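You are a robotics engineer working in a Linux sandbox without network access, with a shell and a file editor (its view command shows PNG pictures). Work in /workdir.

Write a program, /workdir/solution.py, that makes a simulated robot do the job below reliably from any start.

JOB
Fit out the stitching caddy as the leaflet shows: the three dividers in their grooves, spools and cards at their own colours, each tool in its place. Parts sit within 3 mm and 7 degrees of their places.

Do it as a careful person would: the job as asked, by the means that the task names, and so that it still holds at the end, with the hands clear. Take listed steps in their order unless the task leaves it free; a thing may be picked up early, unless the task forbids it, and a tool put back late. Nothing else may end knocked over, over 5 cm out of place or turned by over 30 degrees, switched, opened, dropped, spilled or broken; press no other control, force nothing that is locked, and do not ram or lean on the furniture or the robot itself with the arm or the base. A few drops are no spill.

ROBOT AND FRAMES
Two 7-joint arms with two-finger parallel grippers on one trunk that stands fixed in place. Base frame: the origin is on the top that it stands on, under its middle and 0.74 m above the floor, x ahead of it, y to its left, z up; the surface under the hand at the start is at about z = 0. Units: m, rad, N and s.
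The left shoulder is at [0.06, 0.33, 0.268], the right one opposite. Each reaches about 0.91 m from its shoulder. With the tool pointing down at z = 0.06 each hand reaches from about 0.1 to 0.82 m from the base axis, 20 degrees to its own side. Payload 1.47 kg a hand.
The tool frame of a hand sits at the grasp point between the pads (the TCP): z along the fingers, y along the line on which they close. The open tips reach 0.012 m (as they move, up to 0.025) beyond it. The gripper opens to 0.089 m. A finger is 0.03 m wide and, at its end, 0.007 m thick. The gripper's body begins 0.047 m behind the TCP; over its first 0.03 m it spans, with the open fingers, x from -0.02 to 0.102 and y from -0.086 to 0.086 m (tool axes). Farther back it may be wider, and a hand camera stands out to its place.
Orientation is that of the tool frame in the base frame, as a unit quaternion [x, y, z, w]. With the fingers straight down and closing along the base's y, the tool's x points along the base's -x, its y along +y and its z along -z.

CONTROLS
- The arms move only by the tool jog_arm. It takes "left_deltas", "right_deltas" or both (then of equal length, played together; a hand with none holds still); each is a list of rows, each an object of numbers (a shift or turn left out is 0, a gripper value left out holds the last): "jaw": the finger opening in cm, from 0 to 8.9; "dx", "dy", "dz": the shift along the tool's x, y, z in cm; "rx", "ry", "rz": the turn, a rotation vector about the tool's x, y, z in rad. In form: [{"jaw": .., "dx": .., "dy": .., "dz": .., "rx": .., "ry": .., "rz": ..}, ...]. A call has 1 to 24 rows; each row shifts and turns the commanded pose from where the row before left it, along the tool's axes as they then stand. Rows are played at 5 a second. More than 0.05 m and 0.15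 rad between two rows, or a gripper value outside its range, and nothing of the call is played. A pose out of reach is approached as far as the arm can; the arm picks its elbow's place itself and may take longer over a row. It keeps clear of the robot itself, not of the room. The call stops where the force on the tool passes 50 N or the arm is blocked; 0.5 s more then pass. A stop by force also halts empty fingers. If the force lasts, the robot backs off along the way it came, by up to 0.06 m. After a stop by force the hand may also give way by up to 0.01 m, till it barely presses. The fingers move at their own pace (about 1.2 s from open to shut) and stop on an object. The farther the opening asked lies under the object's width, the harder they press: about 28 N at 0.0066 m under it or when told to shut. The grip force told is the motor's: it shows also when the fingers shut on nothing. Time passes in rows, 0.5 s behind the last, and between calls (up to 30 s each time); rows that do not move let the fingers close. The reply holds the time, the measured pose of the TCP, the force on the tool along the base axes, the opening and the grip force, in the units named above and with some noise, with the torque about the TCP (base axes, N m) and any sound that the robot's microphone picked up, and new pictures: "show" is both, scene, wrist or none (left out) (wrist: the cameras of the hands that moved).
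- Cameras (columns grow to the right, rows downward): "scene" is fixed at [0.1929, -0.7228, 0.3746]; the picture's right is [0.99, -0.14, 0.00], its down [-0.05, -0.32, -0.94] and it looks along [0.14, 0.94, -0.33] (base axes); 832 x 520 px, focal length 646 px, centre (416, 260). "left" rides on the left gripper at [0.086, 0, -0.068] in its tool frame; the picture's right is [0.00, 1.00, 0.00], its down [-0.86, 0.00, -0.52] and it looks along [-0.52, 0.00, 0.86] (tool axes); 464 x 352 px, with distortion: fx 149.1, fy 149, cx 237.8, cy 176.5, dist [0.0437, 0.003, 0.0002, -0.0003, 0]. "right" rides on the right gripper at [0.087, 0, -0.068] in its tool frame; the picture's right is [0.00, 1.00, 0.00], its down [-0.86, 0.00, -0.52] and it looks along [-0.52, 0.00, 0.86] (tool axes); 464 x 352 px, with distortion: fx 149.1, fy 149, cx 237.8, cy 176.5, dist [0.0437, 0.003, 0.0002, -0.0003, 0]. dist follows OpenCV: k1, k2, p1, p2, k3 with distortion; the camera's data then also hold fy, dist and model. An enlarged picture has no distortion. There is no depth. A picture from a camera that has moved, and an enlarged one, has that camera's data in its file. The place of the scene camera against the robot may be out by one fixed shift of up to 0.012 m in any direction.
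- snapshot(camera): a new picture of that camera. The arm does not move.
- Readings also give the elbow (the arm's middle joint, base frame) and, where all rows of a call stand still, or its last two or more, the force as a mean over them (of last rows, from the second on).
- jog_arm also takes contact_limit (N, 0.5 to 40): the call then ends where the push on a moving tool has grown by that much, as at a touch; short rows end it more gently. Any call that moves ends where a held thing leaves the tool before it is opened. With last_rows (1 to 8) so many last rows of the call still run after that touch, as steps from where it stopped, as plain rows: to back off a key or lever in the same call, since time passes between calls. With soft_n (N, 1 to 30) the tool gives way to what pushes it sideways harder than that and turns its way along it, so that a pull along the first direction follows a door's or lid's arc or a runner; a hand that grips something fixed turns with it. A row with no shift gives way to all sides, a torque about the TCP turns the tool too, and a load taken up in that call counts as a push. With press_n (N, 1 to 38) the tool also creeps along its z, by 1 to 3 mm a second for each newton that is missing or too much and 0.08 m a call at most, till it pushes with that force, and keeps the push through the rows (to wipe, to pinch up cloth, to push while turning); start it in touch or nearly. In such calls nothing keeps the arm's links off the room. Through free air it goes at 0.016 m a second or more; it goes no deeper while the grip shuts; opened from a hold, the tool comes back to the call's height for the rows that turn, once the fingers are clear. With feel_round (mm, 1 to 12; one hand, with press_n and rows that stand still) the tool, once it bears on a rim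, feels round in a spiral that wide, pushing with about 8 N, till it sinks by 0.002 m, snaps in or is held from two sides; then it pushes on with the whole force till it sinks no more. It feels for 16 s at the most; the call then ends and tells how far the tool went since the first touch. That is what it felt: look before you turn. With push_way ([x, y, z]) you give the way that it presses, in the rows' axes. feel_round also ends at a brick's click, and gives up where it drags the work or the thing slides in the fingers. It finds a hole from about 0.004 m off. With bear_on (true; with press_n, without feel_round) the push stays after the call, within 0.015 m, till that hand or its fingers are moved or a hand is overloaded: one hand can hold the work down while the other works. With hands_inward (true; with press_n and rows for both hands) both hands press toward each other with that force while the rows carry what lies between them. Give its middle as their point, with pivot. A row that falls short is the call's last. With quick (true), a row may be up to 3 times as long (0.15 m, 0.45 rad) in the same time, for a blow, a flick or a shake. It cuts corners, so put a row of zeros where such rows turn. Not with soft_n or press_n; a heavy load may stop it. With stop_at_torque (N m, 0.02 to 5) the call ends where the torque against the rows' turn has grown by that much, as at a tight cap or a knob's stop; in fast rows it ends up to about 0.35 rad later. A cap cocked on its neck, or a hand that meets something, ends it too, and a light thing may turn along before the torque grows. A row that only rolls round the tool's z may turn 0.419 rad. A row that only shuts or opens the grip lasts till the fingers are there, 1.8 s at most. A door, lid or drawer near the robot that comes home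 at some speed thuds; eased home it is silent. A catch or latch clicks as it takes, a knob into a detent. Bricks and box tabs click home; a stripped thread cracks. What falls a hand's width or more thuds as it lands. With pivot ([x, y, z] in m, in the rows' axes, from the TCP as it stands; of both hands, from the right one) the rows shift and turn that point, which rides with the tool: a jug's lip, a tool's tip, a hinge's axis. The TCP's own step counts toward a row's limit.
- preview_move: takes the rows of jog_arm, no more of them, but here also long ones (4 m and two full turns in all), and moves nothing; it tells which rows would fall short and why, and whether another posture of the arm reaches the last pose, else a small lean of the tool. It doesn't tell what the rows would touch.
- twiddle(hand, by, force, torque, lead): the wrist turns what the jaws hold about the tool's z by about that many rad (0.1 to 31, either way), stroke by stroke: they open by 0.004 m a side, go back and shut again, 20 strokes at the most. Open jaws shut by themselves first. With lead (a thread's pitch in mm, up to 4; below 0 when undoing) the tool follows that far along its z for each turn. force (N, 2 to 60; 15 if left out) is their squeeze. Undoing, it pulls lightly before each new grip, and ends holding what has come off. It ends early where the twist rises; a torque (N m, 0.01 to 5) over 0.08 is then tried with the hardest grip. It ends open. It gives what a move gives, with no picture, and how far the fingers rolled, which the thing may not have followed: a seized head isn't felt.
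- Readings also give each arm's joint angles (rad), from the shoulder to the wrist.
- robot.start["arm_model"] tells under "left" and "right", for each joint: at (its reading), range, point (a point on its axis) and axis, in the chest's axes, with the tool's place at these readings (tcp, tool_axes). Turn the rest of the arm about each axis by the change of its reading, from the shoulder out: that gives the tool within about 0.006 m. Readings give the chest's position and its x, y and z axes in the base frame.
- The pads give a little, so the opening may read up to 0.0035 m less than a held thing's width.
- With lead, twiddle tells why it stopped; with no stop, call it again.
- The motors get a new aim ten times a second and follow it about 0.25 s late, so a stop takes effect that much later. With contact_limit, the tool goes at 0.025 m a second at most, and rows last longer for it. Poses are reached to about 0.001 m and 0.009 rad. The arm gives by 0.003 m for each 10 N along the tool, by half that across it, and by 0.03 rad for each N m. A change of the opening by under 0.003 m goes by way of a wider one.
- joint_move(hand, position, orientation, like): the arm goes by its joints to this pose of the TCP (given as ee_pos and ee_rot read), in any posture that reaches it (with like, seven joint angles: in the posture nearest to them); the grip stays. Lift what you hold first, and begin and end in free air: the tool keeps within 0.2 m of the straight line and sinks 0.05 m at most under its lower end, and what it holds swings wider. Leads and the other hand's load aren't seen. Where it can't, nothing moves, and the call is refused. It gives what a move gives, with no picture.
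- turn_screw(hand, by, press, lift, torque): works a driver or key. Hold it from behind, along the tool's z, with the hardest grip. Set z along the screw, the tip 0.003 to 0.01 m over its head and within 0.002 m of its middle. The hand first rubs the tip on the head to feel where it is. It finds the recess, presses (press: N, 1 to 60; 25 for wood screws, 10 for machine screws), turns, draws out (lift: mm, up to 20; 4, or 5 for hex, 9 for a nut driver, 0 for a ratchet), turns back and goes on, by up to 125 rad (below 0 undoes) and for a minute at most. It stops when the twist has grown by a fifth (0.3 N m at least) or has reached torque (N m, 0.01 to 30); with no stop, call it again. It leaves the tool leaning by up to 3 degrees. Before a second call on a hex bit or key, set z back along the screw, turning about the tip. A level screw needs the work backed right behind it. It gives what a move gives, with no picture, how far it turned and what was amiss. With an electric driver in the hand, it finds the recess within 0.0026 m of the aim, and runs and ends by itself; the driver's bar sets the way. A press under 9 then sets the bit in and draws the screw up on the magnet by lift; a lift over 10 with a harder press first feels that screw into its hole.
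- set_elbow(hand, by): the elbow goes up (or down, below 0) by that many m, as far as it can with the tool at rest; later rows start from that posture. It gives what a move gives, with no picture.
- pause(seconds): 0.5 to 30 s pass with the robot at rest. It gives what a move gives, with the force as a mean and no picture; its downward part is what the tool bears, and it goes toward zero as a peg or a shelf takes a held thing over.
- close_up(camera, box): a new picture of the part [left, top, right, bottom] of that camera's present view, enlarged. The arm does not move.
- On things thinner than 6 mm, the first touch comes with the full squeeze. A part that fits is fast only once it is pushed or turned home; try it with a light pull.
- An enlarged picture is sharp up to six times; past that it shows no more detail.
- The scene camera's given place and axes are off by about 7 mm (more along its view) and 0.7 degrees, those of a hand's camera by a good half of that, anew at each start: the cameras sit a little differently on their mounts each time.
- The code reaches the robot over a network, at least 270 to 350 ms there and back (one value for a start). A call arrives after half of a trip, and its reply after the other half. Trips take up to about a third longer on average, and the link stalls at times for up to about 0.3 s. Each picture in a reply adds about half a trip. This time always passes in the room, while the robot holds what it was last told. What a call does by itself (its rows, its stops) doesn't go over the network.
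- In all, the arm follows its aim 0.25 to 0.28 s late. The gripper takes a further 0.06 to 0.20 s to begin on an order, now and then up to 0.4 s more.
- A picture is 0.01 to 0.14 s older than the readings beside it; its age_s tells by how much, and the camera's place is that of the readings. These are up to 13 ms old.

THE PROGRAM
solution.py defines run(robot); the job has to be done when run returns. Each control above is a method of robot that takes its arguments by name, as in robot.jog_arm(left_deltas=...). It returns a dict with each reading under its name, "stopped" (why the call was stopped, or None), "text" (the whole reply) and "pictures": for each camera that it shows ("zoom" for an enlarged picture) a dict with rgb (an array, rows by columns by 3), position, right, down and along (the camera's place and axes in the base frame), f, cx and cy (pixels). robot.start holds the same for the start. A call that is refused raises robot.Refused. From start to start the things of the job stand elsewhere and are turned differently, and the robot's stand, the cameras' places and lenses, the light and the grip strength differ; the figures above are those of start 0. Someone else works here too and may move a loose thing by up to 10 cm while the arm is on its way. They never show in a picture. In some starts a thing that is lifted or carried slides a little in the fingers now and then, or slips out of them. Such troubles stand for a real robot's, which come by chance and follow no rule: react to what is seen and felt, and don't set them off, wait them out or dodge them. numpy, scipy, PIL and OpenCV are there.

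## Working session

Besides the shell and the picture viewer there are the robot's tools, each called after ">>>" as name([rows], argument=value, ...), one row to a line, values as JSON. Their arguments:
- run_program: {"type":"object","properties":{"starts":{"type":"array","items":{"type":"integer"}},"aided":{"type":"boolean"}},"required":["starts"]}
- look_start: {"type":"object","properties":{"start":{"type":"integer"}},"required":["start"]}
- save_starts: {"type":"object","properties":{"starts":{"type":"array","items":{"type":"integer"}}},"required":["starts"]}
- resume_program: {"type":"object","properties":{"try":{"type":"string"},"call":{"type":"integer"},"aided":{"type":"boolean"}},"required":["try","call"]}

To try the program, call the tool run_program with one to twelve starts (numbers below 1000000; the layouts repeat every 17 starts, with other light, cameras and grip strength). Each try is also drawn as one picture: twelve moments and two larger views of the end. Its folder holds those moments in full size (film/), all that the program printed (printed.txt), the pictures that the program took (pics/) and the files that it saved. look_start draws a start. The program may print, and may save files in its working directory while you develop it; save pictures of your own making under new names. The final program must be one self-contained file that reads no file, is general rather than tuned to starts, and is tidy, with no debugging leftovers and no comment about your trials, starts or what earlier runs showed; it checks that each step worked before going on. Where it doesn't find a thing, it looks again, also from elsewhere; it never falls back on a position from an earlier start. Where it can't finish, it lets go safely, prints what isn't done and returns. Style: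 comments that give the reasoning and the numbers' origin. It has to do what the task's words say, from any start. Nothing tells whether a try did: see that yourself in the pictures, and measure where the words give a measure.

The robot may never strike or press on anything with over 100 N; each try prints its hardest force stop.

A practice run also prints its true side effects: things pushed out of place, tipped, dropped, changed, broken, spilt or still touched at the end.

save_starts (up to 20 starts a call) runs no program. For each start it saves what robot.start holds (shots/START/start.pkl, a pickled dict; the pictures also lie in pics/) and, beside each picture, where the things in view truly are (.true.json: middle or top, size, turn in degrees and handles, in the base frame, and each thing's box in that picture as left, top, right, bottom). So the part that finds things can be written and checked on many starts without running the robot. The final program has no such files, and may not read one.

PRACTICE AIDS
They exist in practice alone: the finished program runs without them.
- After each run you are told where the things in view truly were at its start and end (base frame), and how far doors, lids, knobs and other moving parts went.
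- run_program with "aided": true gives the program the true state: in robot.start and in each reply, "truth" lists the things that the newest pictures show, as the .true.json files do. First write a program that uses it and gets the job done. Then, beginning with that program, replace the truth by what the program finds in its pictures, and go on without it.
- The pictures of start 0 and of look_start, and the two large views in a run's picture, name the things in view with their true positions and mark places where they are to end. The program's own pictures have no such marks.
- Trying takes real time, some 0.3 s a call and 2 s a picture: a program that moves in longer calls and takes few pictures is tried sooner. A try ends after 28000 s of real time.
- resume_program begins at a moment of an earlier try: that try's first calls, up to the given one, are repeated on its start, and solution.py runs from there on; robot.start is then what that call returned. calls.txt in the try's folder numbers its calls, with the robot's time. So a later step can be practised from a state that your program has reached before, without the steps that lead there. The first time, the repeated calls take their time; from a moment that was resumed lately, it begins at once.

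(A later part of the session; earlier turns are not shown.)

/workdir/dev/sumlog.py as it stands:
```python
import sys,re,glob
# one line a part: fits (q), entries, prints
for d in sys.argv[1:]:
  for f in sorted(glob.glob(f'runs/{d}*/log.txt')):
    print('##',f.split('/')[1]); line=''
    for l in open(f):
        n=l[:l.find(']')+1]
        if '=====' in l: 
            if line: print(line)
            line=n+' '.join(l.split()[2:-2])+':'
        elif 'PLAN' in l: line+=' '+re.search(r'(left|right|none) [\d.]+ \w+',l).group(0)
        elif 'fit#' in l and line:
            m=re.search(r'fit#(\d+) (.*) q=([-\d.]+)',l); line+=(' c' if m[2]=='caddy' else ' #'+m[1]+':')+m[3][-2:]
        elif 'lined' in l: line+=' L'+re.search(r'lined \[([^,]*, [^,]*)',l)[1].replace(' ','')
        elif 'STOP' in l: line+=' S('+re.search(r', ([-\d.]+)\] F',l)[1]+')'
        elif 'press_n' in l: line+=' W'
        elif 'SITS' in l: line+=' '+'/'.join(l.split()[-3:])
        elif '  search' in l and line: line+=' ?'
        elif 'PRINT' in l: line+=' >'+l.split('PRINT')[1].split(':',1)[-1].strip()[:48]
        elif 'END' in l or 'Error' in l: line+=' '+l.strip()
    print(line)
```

>>> run_program(starts=[11,13,14,15,16], aided=true)

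```text
start 11: the program ran to its end; ended at 1124 s after 536 calls; force stops 0; side effects: none; picture: runs/023_start11/film.png
truly, at the start (base frame, m): stitching caddy middle [0.29, -0.009, 0.021], turned -98.0 degrees; handle divider middle [0.476, 0.03, 0.037], turned -90.0 degrees; short divider middle [0.43, 0.113, 0.014], turned -90.0 degrees; short divider middle [0.43, -0.053, 0.014], turned -90.0 degrees; silk spool middle [0.21, 0.221, 0.02], turned -128.0 degrees; silk spool middle [0.264, 0.195, 0.02], turned -102.0 degrees; silk spool middle [0.335, 0.169, 0.02], turned 176.0 degrees; floss card middle [0.259, -0.203, 0.023], turned -90.0 degrees; floss card middle [0.259, -0.157, 0.023], turned -90.0 degrees; floss card middle [0.331, -0.203, 0.023], turned -90.0 degrees; floss card middle [0.331, -0.157, 0.023], turned -90.0 degrees; barrel pincushion middle [0.55, 0.302, 0.024], turned 179.0 degrees; needle case middle [0.421, -0.176, 0.034], turned -123.0 degrees; steel thimble middle [0.283, -0.253, 0.011], turned 41.0 degrees; folded t-shirt middle [0.345, 0.516, 0.03], turned -89.0 degrees; folded t-shirt middle [0.351, 0.522, 0.01], turned -91.0 degrees
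truly, at the end (base frame, m): stitching caddy middle [0.29, -0.008, 0.021], turned -98.0 degrees; handle divider middle [0.29, -0.008, 0.045], turned -98.0 degrees; short divider middle [0.295, 0.03, 0.022], turned -8.0 degrees; short divider middle [0.284, -0.046, 0.022], turned -8.0 degrees; silk spool middle [0.338, 0.082, 0.028], turned -168.0 degrees; silk spool middle [0.333, 0.045, 0.028], turned -81.0 degrees; silk spool middle [0.266, 0.09, 0.028], turned -73.0 degrees; silk spool middle [0.261, 0.056, 0.028], turned 154.0 degrees; floss card middle [0.318, -0.072, 0.031], turned -98.0 degrees; floss card middle [0.312, -0.107, 0.031], turned -98.0 degrees; floss card middle [0.245, -0.062, 0.031], turned -97.0 degrees; floss card middle [0.241, -0.098, 0.031], turned -98.0 degrees; barrel pincushion middle [0.253, -0.003, 0.032], turned 37.0 degrees; needle case middle [0.327, 0.004, 0.042], turned -101.0 degrees; steel thimble middle [0.324, -0.03, 0.039], turned 78.0 degrees; folded t-shirt middle [0.345, 0.516, 0.03], turned -89.0 degrees
pink card: it is not seen to sit in its place
all parts are in their places

start 13: the program ran to its end; ended at 1017 s after 489 calls; force stops 0; side effects: none; picture: runs/023_start13/film.png
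truly, at the start (base frame, m): stitching caddy middle [0.319, 0.005, 0.021], turned -86.0 degrees; handle divider middle [0.476, 0.03, 0.037], turned -90.0 degrees; short divider middle [0.43, 0.113, 0.014], turned -90.0 degrees; short divider middle [0.43, -0.053, 0.014], turned -90.0 degrees; silk spool middle [0.234, 0.298, 0.02], turned -166.0 degrees; silk spool middle [0.131, 0.157, 0.02], turned 152.0 degrees; silk spool middle [0.129, 0.241, 0.02], turned -20.0 degrees; silk spool middle [0.331, 0.275, 0.02], turned -177.0 degrees; floss card middle [0.259, -0.203, 0.023], turned -90.0 degrees; floss card middle [0.259, -0.157, 0.023], turned -90.0 degrees; floss card middle [0.331, -0.203, 0.023], turned -90.0 degrees; floss card middle [0.331, -0.157, 0.023], turned -90.0 degrees; barrel pincushion middle [0.395, 0.232, 0.024], turned 101.0 degrees; needle case middle [0.346, -0.309, 0.034], turned -68.0 degrees; steel thimble middle [0.163, 0.066, 0.011], turned 155.0 degrees; spindle gear middle [0.375, -0.36, 0.037], turned -90.0 degrees
truly, at the end (base frame, m): stitching caddy middle [0.319, 0.005, 0.021], turned -87.0 degrees; handle divider middle [0.319, 0.005, 0.045], turned -87.0 degrees; short divider middle [0.318, 0.043, 0.022], turned -177.0 degrees; short divider middle [0.321, -0.033, 0.022], turned -177.0 degrees; silk spool middle [0.35, 0.102, 0.028], turned 136.0 degrees; silk spool middle [0.352, 0.065, 0.028], turned -71.0 degrees; silk spool middle [0.279, 0.097, 0.028], turned -52.0 degrees; silk spool middle [0.281, 0.062, 0.028], turned 141.0 degrees; floss card middle [0.358, -0.052, 0.031], turned -87.0 degrees; floss card middle [0.36, -0.089, 0.031], turned -87.0 degrees; floss card middle [0.286, -0.056, 0.031], turned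 -87.0 degrees; floss card middle [0.288, -0.092, 0.031], turned -87.0 degrees; barrel pincushion middle [0.283, 0.003, 0.032], turned 75.0 degrees; needle case middle [0.354, 0.023, 0.042], turned -34.0 degrees; steel thimble middle [0.356, -0.012, 0.039], turned 159.0 degrees; folded t-shirt middle [0.345, 0.516, 0.03], turned -89.0 degrees
all parts are in their places

start 14: the program ran to its end; ended at 1174 s after 581 calls; force stops 0; side effects: none; picture: runs/023_start14/film.png
truly, at the start (base frame, m): stitching caddy middle [0.325, 0.01, 0.021], turned -85.0 degrees; handle divider middle [0.476, 0.03, 0.037], turned -90.0 degrees; short divider middle [0.43, 0.113, 0.014], turned -90.0 degrees; short divider middle [0.43, -0.053, 0.014], turned -90.0 degrees; silk spool middle [0.258, 0.265, 0.02], turned 16.0 degrees; silk spool middle [0.198, 0.276, 0.02], turned -179.0 degrees; silk spool middle [0.393, 0.193, 0.02], turned 67.0 degrees; floss card middle [0.259, -0.203, 0.023], turned -90.0 degrees; floss card middle [0.259, -0.157, 0.023], turned -90.0 degrees; floss card middle [0.331, -0.203, 0.023], turned -90.0 degrees; floss card middle [0.331, -0.157, 0.023], turned -90.0 degrees; needle case middle [0.18, 0.075, 0.034], turned 55.0 degrees; steel thimble middle [0.504, -0.175, 0.011], turned 54.0 degrees; caddy leaflet middle [0.629, 0.03, 0.133], turned -90.0 degrees; folded t-shirt middle [0.346, 0.516, 0.03], turned -89.0 degrees; folded t-shirt middle [0.351, 0.521, 0.01], turned -91.0 degrees
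truly, at the end (base frame, m): stitching caddy middle [0.326, 0.01, 0.021], turned -85.0 degrees; handle divider middle [0.326, 0.01, 0.045], turned -85.0 degrees; short divider middle [0.322, 0.048, 0.022], turned -175.0 degrees; short divider middle [0.329, -0.028, 0.022], turned -175.0 degrees; silk spool middle [0.353, 0.108, 0.028], turned -11.0 degrees; silk spool middle [0.356, 0.072, 0.028], turned -33.0 degrees; silk spool middle [0.282, 0.101, 0.028], turned 142.0 degrees; silk spool middle [0.284, 0.066, 0.028], turned 42.0 degrees; floss card middle [0.366, -0.046, 0.031], turned -85.0 degrees; floss card middle [0.369, -0.082, 0.031], turned -85.0 degrees; floss card middle [0.295, -0.053, 0.031], turned 95.0 degrees; floss card middle [0.298, -0.088, 0.031], turned -85.0 degrees; barrel pincushion middle [0.289, 0.006, 0.032], turned 144.0 degrees; needle case middle [0.359, 0.03, 0.042], turned 30.0 degrees; steel thimble middle [0.363, -0.004, 0.039], turned 135.0 degrees; folded t-shirt middle [0.346, 0.516, 0.03], turned -89.0 degrees
orange card: it slipped out of the fingers
all parts are in their places

start 15: the program ran to its end; ended at 1166 s after 550 calls; force stops 0; side effects: none; picture: runs/023_start15/film.png
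truly, at the start (base frame, m): stitching caddy middle [0.279, 0.199, 0.021], turned -94.0 degrees; handle divider middle [0.476, 0.23, 0.037], turned -90.0 degrees; short divider middle [0.43, 0.313, 0.014], turned -90.0 degrees; short divider middle [0.43, 0.147, 0.014], turned -90.0 degrees; silk spool middle [0.274, 0.472, 0.02], turned -138.0 degrees; silk spool middle [0.147, 0.256, 0.02], turned -16.0 degrees; silk spool middle [0.149, 0.486, 0.02], turned 176.0 degrees; silk spool middle [0.271, 0.379, 0.02], turned -97.0 degrees; floss card middle [0.259, -0.003, 0.023], turned -90.0 degrees; floss card middle [0.259, 0.043, 0.023], turned -90.0 degrees; floss card middle [0.331, -0.003, 0.023], turned -90.0 degrees; floss card middle [0.331, 0.043, 0.023], turned -90.0 degrees; barrel pincushion middle [0.461, 0.432, 0.024], turned 45.0 degrees; needle case middle [0.256, -0.065, 0.034], turned 63.0 degrees; steel thimble middle [0.297, -0.091, 0.011], turned -119.0 degrees; spindle gear middle [0.375, -0.16, 0.037], turned -90.0 degrees
truly, at the end (base frame, m): stitching caddy middle [0.28, 0.198, 0.021], turned -93.0 degrees; handle divider middle [0.28, 0.198, 0.045], turned -93.0 degrees; short divider middle [0.282, 0.236, 0.022], turned 177.0 degrees; short divider middle [0.278, 0.16, 0.022], turned -3.0 degrees; silk spool middle [0.321, 0.292, 0.028], turned 173.0 degrees; silk spool middle [0.319, 0.255, 0.028], turned 123.0 degrees; silk spool middle [0.25, 0.295, 0.028], turned 68.0 degrees; silk spool middle [0.248, 0.259, 0.028], turned -56.0 degrees; floss card middle [0.312, 0.137, 0.031], turned -93.0 degrees; floss card middle [0.311, 0.102, 0.031], turned -93.0 degrees; floss card middle [0.242, 0.141, 0.031], turned -93.0 degrees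; floss card middle [0.24, 0.105, 0.031], turned -93.0 degrees; barrel pincushion middle [0.245, 0.201, 0.032], turned -30.0 degrees; needle case middle [0.317, 0.214, 0.042], turned 105.0 degrees; steel thimble middle [0.316, 0.179, 0.039], turned -48.0 degrees; silk cone middle [0.435, -0.615, 0.037], turned -90.0 degrees
red spool: it is not seen to sit in its place
all parts are in their places

start 16: the program ran to its end; ended at 1003 s after 499 calls; force stops 0; side effects: none; picture: runs/023_start16/film.png
truly, at the start (base frame, m): stitching caddy middle [0.272, 0.017, 0.021], turned -97.0 degrees; handle divider middle [0.476, 0.03, 0.037], turned -90.0 degrees; short divider middle [0.43, 0.113, 0.014], turned -90.0 degrees; short divider middle [0.43, -0.053, 0.014], turned -90.0 degrees; silk spool middle [0.34, 0.317, 0.02], turned -79.0 degrees; silk spool middle [0.22, 0.185, 0.02], turned -25.0 degrees; silk spool middle [0.393, 0.211, 0.02], turned 87.0 degrees; floss card middle [0.259, -0.203, 0.023], turned -90.0 degrees; floss card middle [0.259, -0.157, 0.023], turned -90.0 degrees; floss card middle [0.331, -0.203, 0.023], turned -90.0 degrees; floss card middle [0.331, -0.157, 0.023], turned -90.0 degrees; barrel pincushion middle [0.335, 0.25, 0.024], turned -174.0 degrees; needle case middle [0.151, 0.001, 0.034], turned 148.0 degrees; steel thimble middle [0.384, -0.195, 0.011], turned -30.0 degrees; caddy leaflet middle [0.618, 0.043, 0.133], turned -92.0 degrees; folded t-shirt middle [0.345, 0.516, 0.03], turned -89.0 degrees
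truly, at the end (base frame, m): stitching caddy middle [0.272, 0.016, 0.021], turned -98.0 degrees; handle divider middle [0.272, 0.016, 0.045], turned -98.0 degrees; short divider middle [0.277, 0.054, 0.022], turned -8.0 degrees; short divider middle [0.267, -0.021, 0.022], turned -8.0 degrees; silk spool middle [0.32, 0.106, 0.028], turned -133.0 degrees; silk spool middle [0.315, 0.069, 0.028], turned 154.0 degrees; silk spool middle [0.249, 0.116, 0.028], turned -24.0 degrees; silk spool middle [0.244, 0.08, 0.028], turned 46.0 degrees; floss card middle [0.299, -0.047, 0.031], turned -98.0 degrees; floss card middle [0.294, -0.082, 0.031], turned -98.0 degrees; floss card middle [0.228, -0.038, 0.031], turned -97.0 degrees; floss card middle [0.223, -0.073, 0.031], turned -98.0 degrees; barrel pincushion middle [0.235, 0.021, 0.032], turned 163.0 degrees; needle case middle [0.309, 0.029, 0.042], turned 156.0 degrees; steel thimble middle [0.306, -0.008, 0.039], turned 52.0 degrees; folded t-shirt middle [0.345, 0.516, 0.03], turned -89.0 degrees
all parts are in their places
```

```bash
cd /workdir; python3 dev/sumlog.py 023 | sed 's/\( #[0-9]*:[0-4][0-9]\)\{2,\}/ ../g' | cut -c1-420
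```

```text
## 023_start11
[45]short divider: left 0.9 set_in #21:97 #22:96 c82 #24:82 c81 #26:88 L0.07,-0.22 S(47.7) c85 #28:89 True/0.6/0.3
[78]short divider: left 1.33 set_in #29:94 #30:91 c83 #32:70 c81 #34:84 L0.4,-0.17 S(45.9) c86 #36:93 True/0.6/0.4
[109]blue spool: left 1.73 set_in #37:84 #38:81 c85 #40:80 c88 #42:75 L-0.49,-0.25 S(59.4) c84 #44:85 True/0.8/0.2
[135]green spool: left 3.08 set_in #45:90 #46:87 c80 #48:74 c67 #50:79 L-0.18,-0.41 S(59.3) c68 #52:74 True/0.9/0.6
[162]yellow spool: right 1.91 set_in #53:93 #54:87 c80 #56:83 c78 #58:84 L0.07,-0.07 S(62.4) c77 #60:87 True/1.1/0.0
[189]red spool: left 1.72 set_in #61:98 #62:92 c80 #64:75 c71 #66:75 L0.09,0.41 S(61.0) c89 #68:89 True/1.0/0.3
[216]teal card: left 0.35 set_in #69:92 #70:85 c82 #72:95 c78 #74:84 L-0.72,-0.03 S(68.1) c81 #76:90 #77:26 #78:89 True/0.4/0.1
[242]orange card: right 0.12 set_in #79:91 #80:93 c87 #82:96 c89 #84:93 L-0.29,-0.36 S(68.9) c81 #86:89 .. True/0.7/0.4
[271]purple card: right 0.08 set_in #89:97 #90:89 c85 #92:95 c80 #94:92 L-0.56,-0.08 S(69.0) c74 #96:92 #97:86 #98:51 True/0.4/0.3
[299]pink card: right 0.36 set_in #99:91 #100:90 c87 #102:99 c85 #104:90 L0.81,0.34 S(68.9) c79 #106:78 #107:27 #108:79 False/2.6/7.3 >it is not seen to sit in its place #109:56 #110:43 #111:65 #112:56 #113:91 .. ? .. #119:54 #120:41 #121:83 ? #122:83 right 0.3 set_in #123:88 #124:82 c88 #126:92 c88 #128:92 L-0.13,-0.29 S(67.4) c75 #130:85 .. True/0.5/0.1
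[388]thimble: right 2.52 set_in #133:77 #134:68 c82 #136:83 c88 #138:85 L-0.25,0.49 S(56.4) c76 #140:83 True/1.0/0.8
[415]needle case: right 0.01 set_in #141:96 #142:98 c86 #144:95 c81 #146:90 L-0.36,0.13 S(79.2) c76 #148:87 True/1.0/0.2
[442]pincushion: left 4.92 set_in #149:99 #150:98 c87 #152:87 c84 #154:78 L-0.95,-0.74 S(51.4) c65 #156:87 True/0.6/0.4
[476]inspect: c90 #158:91 True/0.4/0.2 #159:91 True/0.3/1.1 #160:86 True/0.6/0.6 #161:89 True/0.6/0.4 #162:84 True/1.0/0.5 #163:91 True/0.6/0.3 #164:90 #165:91 #166:84 True/0.9/0.2 #167:88 #168:58 #169:79 True/0.9/0.1 #170:91 #171:91 #172:89 True/0.4/0.4 #173:80 #174:60 #175:79 True/0.3/0.4 #176:91 True/1.1/1.2 #177:84 True/0.5/0.5 #178:98 True/0.8/1.1
[489]handle divider: right 2.06 set_in #179:90 #180:93 c81 #182:92 c82 #184:88 L-0.23,-0.35 S(113.8) W c80 #186:90 True/0.2/0.0
[522]inspect: c89 #188:95 True/0.5/0.4 #189:88 True/0.3/0.7 #190:88 True/0.9/0.5 #191:87 True/0.7/0.4 #192:82 True/1.1/0.4 #193:89 True/1.0/0.6 #194:91 #195:92 #196:88 True/0.9/0.1 #197:85 #198:65 #199:79 True/0.9/0.6 #200:88 #201:80 #202:85 True/0.6/0.2 #203:84 #204:59 #205:79 True/0.4/0.3 #206:90 True/1.0/0.8 #207:88 True/0.7/0.2 #208:93 True/0.9/0.8 #209:90 True/0.6/0.1 >all parts are in their places [536] END cpu
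## 023_start13
[45]short divider: right 1.16 set_in #21:85 #22:91 c83 #24:89 c81 #26:90 L0.4,-0.28 S(72.1) W S(46.8) c81 #28:86 True/0.5/0.1
[79]short divider: right 1.34 set_in #29:93 #30:92 c82 #32:88 c79 #34:84 L-0.13,-0.23 S(48.3) c85 #36:84 True/0.3/0.3
[111]blue spool: left 1.77 set_in #37:87 #38:90 c89 #40:89 c80 #42:84 L0.28,0.15 S(61.2) c75 #44:77 True/0.7/0.1
[138]green spool: left 3.22 set_in #45:85 #46:81 c75 #48:73 c69 #50:71 L0.78,0.12 S(59.1) c68 #52:86 True/1.2/0.4
[167]yellow spool: left 3.11 set_in #53:95 #54:94 c79 #56:83 c70 #58:85 L0.23,0.42 S(61.4) c70 #60:93 True/1.0/0.2
[194]red spool: left 2.03 set_in #61:93 #62:90 c81 #64:81 c82 #66:83 L-0.22,0.62 S(61.9) c84 #68:91 True/1.0/0.2
[221]teal card: right 0.03 set_in #69:85 #70:80 c79 #72:89 c75 #74:88 L0.09,0.3 S(68.7) c69 #76:84 #77:85 #78:72 True/0.4/0.3
[250]orange card: right 0.06 set_in #79:93 #80:90 c87 #82:82 c85 #84:86 L0.46,0.51 S(76.8) W S(68.9) c82 #86:80 #87:52 #88:36 True/0.4/0.4
[283]purple card: right 0.07 set_in #89:92 #90:87 c81 #92:86 c84 #94:84 L0.13,0.06 S(68.3) c68 #96:89 #97:88 #98:52 True/0.7/0.3
[311]pink card: right 0.34 set_in #99:90 #100:86 c85 #102:85 c75 #104:81 L-0.79,0.09 S(69.1) c71 #106:84 #107:76 #108:30 True/0.6/0.3
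[338]thimble: left 2.25 set_in #109:76 #110:82 c80 #112:90 c78 #114:83 L-0.04,-0.49 S(59.5) c79 #116:90 True/0.5/0.8
[366]needle case: right 0.12 set_in #117:93 #118:87 c78 #120:81 c73 #122:87 L1.5,-0.25 S(78.7) c69 #124:90 True/0.9/0.1
[400]pincushion: left 1.19 set_in #125:98 #126:98 c92 #128:87 c90 #130:82 L0.51,-0.18 S(52.5) c64 #132:90 True/0.4/0.2
[428]inspect: c88 #134:96 True/0.3/0.6 #135:91 True/0.4/0.3 #136:85 True/0.6/1.2 #137:86 True/0.2/0.8 #138:86 True/0.3/1.0 #139:90 True/1.0/1.1 #140:86 #141:70 #142:86 True/0.8/0.5 #143:86 #144:78 #145:59 True/0.7/0.7 #146:85 #147:62 #148:87 True/0.9/0.4 #149:85 #150:83 #151:63 True/0.9/0.0 #152:81 True/0.5/0.4 #153:93 True/0.5/0.3 #154:95 True/1.1/0.6
[440]handle divider: right 3.57 set_in #155:89 #156:85 c83 #158:85 c77 #160:88 L0.11,0.02 S(89.0) c73 #162:84 True/0.4/0.1
[475]inspect: c88 #164:94 True/0.5/0.5 #165:94 True/0.4/0.3 #166:85 True/0.6/1.4 #167:85 True/0.4/1.1 #168:83 True/0.3/1.1 #169:90 True/1.1/1.2 #170:84 #171:68 #172:85 True/0.9/0.8 #173:82 #174:78 #175:64 True/0.8/0.9 #176:82 #177:55 #178:82 True/0.8/0.4 #179:87 #180:89 #181:58 True/1.2/1.0 #182:80 True/0.5/0.2 #183:89 True/0.5/0.4 #184:86 True/1.2/0.2 #185:90 True/0.3/0.2 >all parts are in their places [489] END cpu
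## 023_start14
[45]short divider: right 0.91 set_in #21:93 #22:93 c82 #24:94 c80 #26:93 L0.07,0.49 S(74.8) W S(48.8) c84 #28:82 True/0.7/0.2
[81]short divider: right 2.82 set_in #29:95 #30:94 c80 #32:93 c80 #34:85 L0.09,-0.2 S(46.4) c87 #36:85 True/0.6/0.4
[112]blue spool: left 1.68 set_in #37:89 #38:88 c83 #40:86 c85 #42:90 L0.51,-0.33 S(60.2) c82 #44:88 True/1.0/0.1
[139]green spool: left 2.39 set_in #45:97 #46:90 c83 #48:81 c81 #50:75 L-0.04,-0.62 S(59.6) c75 #52:88 True/1.0/0.2
[165]yellow spool: right 2.64 set_in #53:88 #54:81 c73 #56:85 c71 #58:88 L0.3,-0.29 S(63.9) c73 #60:89 True/1.2/0.1
[193]red spool: left 1.62 set_in #61:96 #62:79 c75 #64:78 c79 #66:78 L0.32,0.5 S(59.9) c91 #68:84 True/1.1/0.2
[220]teal card: right 0.03 set_in #69:92 #70:91 c83 #72:86 c79 #74:89 L0.34,0.42 S(77.8) W S(69.7) c69 #76:89 .. True/0.5/0.2
[254]orange card: right 0.05 set_in #79:93 #80:89 S(129.0) >it slipped out of the fingers .. ? ? #87:80 left 7.15 hand_over #88:78 #89:70 #90:80 #91:88 c88 #93:93 c82 #95:92 L0.71,0.12 S(76.9) W S(76.5) W S(76.5) W S(76.5) c82 #97:77 c84 #99:51 c86 #101:72 L1.16,-0.14 S(76.9) c89 #103:86 .. True/0.3/0.2
[367]purple card: right 0.06 set_in #106:93 #107:92 c83 #109:83 c76 #111:86 L0.11,0.03 S(68.7) c71 #113:85 #114:81 #115:23 True/0.6/0.3
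[396]pink card: right 0.32 set_in #116:91 #117:93 c87 #119:94 c75 #121:87 L0.48,0.14 S(67.3) c71 #123:87 .. True/0.7/0.3
[426]thimble: right 4.03 set_in #126:86 #127:76 c89 #129:90 c87 #131:91 L0.86,-0.39 S(57.8) c67 #133:82 True/0.8/0.8
[454]needle case: left 0.83 set_in #134:97 #135:96 c87 #137:93 c87 #139:86 L0.12,0.08 S(77.6) c81 #141:97 True/1.0/0.3
[485]pincushion: left 10.05 set_in #142:79 #143:87 c81 #145:83 c74 #147:93 L-0.52,0.24 S(48.2) c71 #149:94 True/0.8/0.2
[515]inspect: c90 #151:94 True/0.7/0.4 #152:91 True/0.7/0.3 #153:87 True/0.8/0.7 #154:84 True/0.8/1.3 #155:84 True/1.1/1.3 #156:92 True/0.8/1.9 #157:83 #158:83 #159:83 True/0.9/0.7 #160:85 #161:82 #162:61 True/0.3/0.5 #163:91 #164:74 #165:90 True/1.1/0.2 #166:85 #167:86 #168:60 True/0.9/0.7 #169:76 True/0.7/0.9 #170:90 True/0.6/0.4 #171:89 True/0.4/2.3
[527]handle divider: right 2.07 set_in #172:91 #173:92 c79 #175:94 c83 #177:92 L-0.76,0.62 S(114.5) W S(112.7) W S(87.8) c76 #179:86 True/0.7/0.1
[567]inspect: c88 #181:93 True/0.6/0.6 #182:92 True/0.2/0.2 #183:84 True/0.8/1.6 #184:84 True/0.6/1.2 #185:81 True/1.1/1.5 #186:93 True/0.9/1.7 #187:81 #188:66 #189:81 True/0.8/0.6 #190:86 #191:82 #192:68 True/0.5/0.5 #193:90 #194:74 #195:90 True/0.9/0.1 #196:84 #197:81 #198:60 True/0.9/0.1 #199:81 True/1.0/0.7 #200:93 True/0.7/0.4 #201:86 True/0.7/1.5 #202:94 True/0.5/0.3 >all parts are in their places [581] END cpu
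## 023_start15
[46]short divider: left 1.27 set_in #21:86 #22:90 c81 #24:86 c78 #26:93 L-0.21,-0.22 S(47.0) c81 #28:83 True/0.5/0.4
[80]short divider: left 1.36 set_in #29:89 #30:90 c80 #32:86 c76 #34:87 L0.23,0.03 S(45.4) c84 #36:87 True/0.4/0.5
[112]blue spool: left 3.05 set_in #37:84 #38:67 c81 #40:69 c72 #42:77 L0.63,-0.04 S(83.4) W S(59.2) c80 #44:86 True/1.4/0.2
[139]green spool: left 3.34 set_in #45:90 #46:78 c75 #48:72 c70 #50:71 L-0.25,0.5 S(59.3) c74 #52:86 True/1.2/0.4
[166]yellow spool: left 3.51 set_in #53:88 #54:65 c75 #56:58 c72 #58:55 L-0.34,-0.42 S(58.3) c83 #60:84 True/1.1/0.2
[193]red spool: left 1.71 set_in #61:94 #62:92 c73 #64:75 c67 #66:67 L-0.66,-1.43 S(84.1) W S(60.1) c51 >it is not seen to sit in its place c83 #69:59 #70:63 #71:88 #72:00 ? #73:77 ? #74:78
[269]teal card: left 0.28 set_in #75:83 #76:88 c78 #78:92 c72 #80:89 L-0.28,-0.15 S(67.8) c68 #82:78 #83:69 #84:27 True/0.7/0.2
[295]orange card: left 0.37 set_in #85:84 #86:90 c82 #88:65 c83 #90:73 L0.08,-0.4 S(78.3) W S(78.2) W S(77.9) W S(77.0) c79 #92:62 c81 #94:77 S(81.2) c87 #96:67 L0.1,-0.3 S(80.5) W S(72.4) W S(72.2) W S(72.1) c77 #98:57 c81 #100:72 c85 #102:84 L0.74,0.04 S(71.6) W S(71.1) c79 #104:82 .. True/0.8/0.3
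[355]purple card: left 0.06 set_in #107:84 #108:87 c83 #110:86 c81 #112:79 L0.16,-0.35 S(67.0) c85 #114:81 #115:25 #116:84 True/0.8/0.1
[385]pink card: left 0.09 set_in #117:87 #118:84 c85 #120:88 c81 #122:72 L-0.13,0.07 S(69.5) c76 #124:85 #125:29 #126:84 True/0.6/0.2
[411]thimble: right 2.33 set_in #127:73 #128:79 c80 #130:90 c83 #132:94 L0.08,0.52 S(59.1) c72 #134:88 True/0.8/1.2
[439]needle case: left 0.02 set_in #135:91 #136:94 c80 #138:87 c73 #140:86 L0.19,-0.17 S(78.1) c79 #142:78 True/0.7/1.2
[466]pincushion: left 1.69 set_in #143:96 #144:95 c85 #146:38 c83 #148:84 L-0.31,0.17 S(59.2) c59 #150:98 True/0.9/0.6
[493]inspect: c83 #152:91 True/0.3/0.2 #153:93 True/0.3/0.6 #154:82 True/0.5/0.9 #155:85 True/0.4/0.6 #156:81 True/0.9/1.6 #157:81 True/0.8/0.8 #158:74 #159:67 #160:78 True/0.8/0.7 #161:80 #162:76 #163:70 True/0.6/0.9 #164:78 #165:68 #166:77 True/0.7/0.4 #167:76 #168:75 #169:70 True/0.7/0.6 #170:79 True/0.9/0.7 #171:78 True/0.6/0.5 #172:88 True/1.1/0.8
[505]handle divider: left 2.25 set_in #173:79 #174:85 c78 #176:87 S(119.4) c72 #178:86 L-0.06,-0.16 S(93.3) c80 #180:80 True/0.6/0.1
[536]inspect: c81 #182:88 True/0.6/0.3 #183:95 True/0.6/1.1 #184:79 True/0.6/1.2 #185:87 True/0.6/0.9 #186:81 True/1.0/1.4 #187:80 True/0.8/0.8 #188:75 #189:66 #190:74 True/0.2/0.3 #191:82 #192:73 #193:66 True/0.4/0.8 #194:73 #195:64 #196:72 True/1.0/0.5 #197:74 #198:74 #199:66 True/0.8/0.8 #200:86 True/0.8/0.5 #201:79 True/0.9/0.3 #202:89 True/1.1/1.1 #203:80 True/1.3/0.0 >all parts are in their places [550] END cpu
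## 023_start16
[45]short divider: left 0.9 set_in #21:95 #22:89 c85 #24:85 c83 #26:91 L-0.42,-0.23 S(48.6) c88 #28:96 True/0.9/0.3
[79]short divider: left 1.33 set_in #29:96 #30:94 c84 #32:89 c82 #34:91 L0.17,0.41 S(46.4) c87 #36:93 True/0.4/0.3
[114]blue spool: left 1.77 set_in #37:90 #38:81 c87 #40:86 c81 #42:86 L0.84,0.84 S(60.1) c82 #44:85 True/0.5/0.3
[146]green spool: left 1.61 set_in #45:94 #46:84 c85 #48:82 c78 #50:80 L-0.23,-0.51 S(60.5) c70 #52:87 True/0.9/0.1
[177]yellow spool: left 4.95 set_in #53:89 #54:77 c79 #56:85 c70 #58:81 L-0.35,-0.31 S(79.3) W S(58.0) c67 #60:90 True/1.2/0.3
[207]red spool: left 1.6 set_in #61:94 #62:89 c85 #64:94 c76 #66:88 L0.11,-0.6 S(61.7) c90 #68:85 True/1.1/0.4
[233]teal card: left 0.08 set_in #69:93 #70:89 c83 #72:88 c80 #74:87 L0.16,0.37 S(77.1) W S(68.5) c83 #76:90 #77:40 #78:56 True/0.8/0.1
[265]orange card: right 0.14 set_in #79:95 #80:90 c86 #82:97 c92 #84:89 L0.05,-0.22 S(68.5) c85 #86:88 .. True/0.4/0.3
[292]purple card: right 0.1 set_in #89:94 #90:91 c87 #92:96 c84 #94:88 L-0.06,-0.13 S(68.7) c72 #96:84 #97:80 #98:28 True/0.7/0.5
[323]pink card: left 0.37 set_in #99:93 #100:93 c88 #102:98 c83 #104:85 L-0.24,-0.02 S(66.6) c75 #106:84 .. True/0.7/0.3
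[350]thimble: right 2.31 set_in #109:78 #110:80 c79 #112:88 c82 #114:94 L0.85,0.34 S(61.2) W S(61.3) W S(57.5) c80 #116:88 True/1.3/1.1
[383]needle case: left 1.83 set_in #117:99 #118:93 c82 #120:93 c87 #122:85 L-0.2,-0.52 S(90.1) W S(78.2) c86 #124:90 True/0.6/0.8
[414]pincushion: left 1.18 set_in #125:99 #126:98 c94 #128:87 c92 #130:85 L-0.42,-0.03 S(51.3) c75 #132:91 True/0.7/0.7
[442]inspect: c91 #134:96 True/0.7/0.0 #135:92 True/0.6/0.2 #136:91 True/0.6/0.5 #137:89 True/1.1/1.1 #138:87 True/0.8/0.5 #139:93 True/1.2/1.1 #140:86 #141:69 #142:86 True/1.2/0.4 #143:84 #144:83 #145:72 True/0.6/0.2 #146:91 #147:75 #148:91 True/1.1/0.2 #149:86 #150:84 #151:73 True/1.1/0.1 #152:83 True/1.2/0.4 #153:93 True/0.9/0.2 #154:93 True/1.5/0.8
[454]handle divider: left 2.12 set_in #155:94 #156:96 c87 #158:99 c85 #160:99 L0.16,0.1 S(88.9) c84 #162:91 True/0.5/0.1
[485]inspect: c89 #164:96 True/0.2/0.2 #165:92 True/0.4/0.1 #166:87 True/0.4/1.2 #167:89 True/1.2/1.4 #168:83 True/0.7/0.6 #169:90 True/1.0/0.8 #170:87 #171:65 #172:84 True/0.9/0.5 #173:82 #174:79 #175:71 True/0.4/0.4 #176:89 #177:76 #178:91 True/1.2/0.3 #179:83 #180:84 #181:74 True/0.7/1.0 #182:89 True/1.3/0.8 #183:90 True/0.7/0.4 #184:96 True/1.4/0.4 #185:92 True/0.6/0.2 >all parts are in their places [499] END cpu
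```

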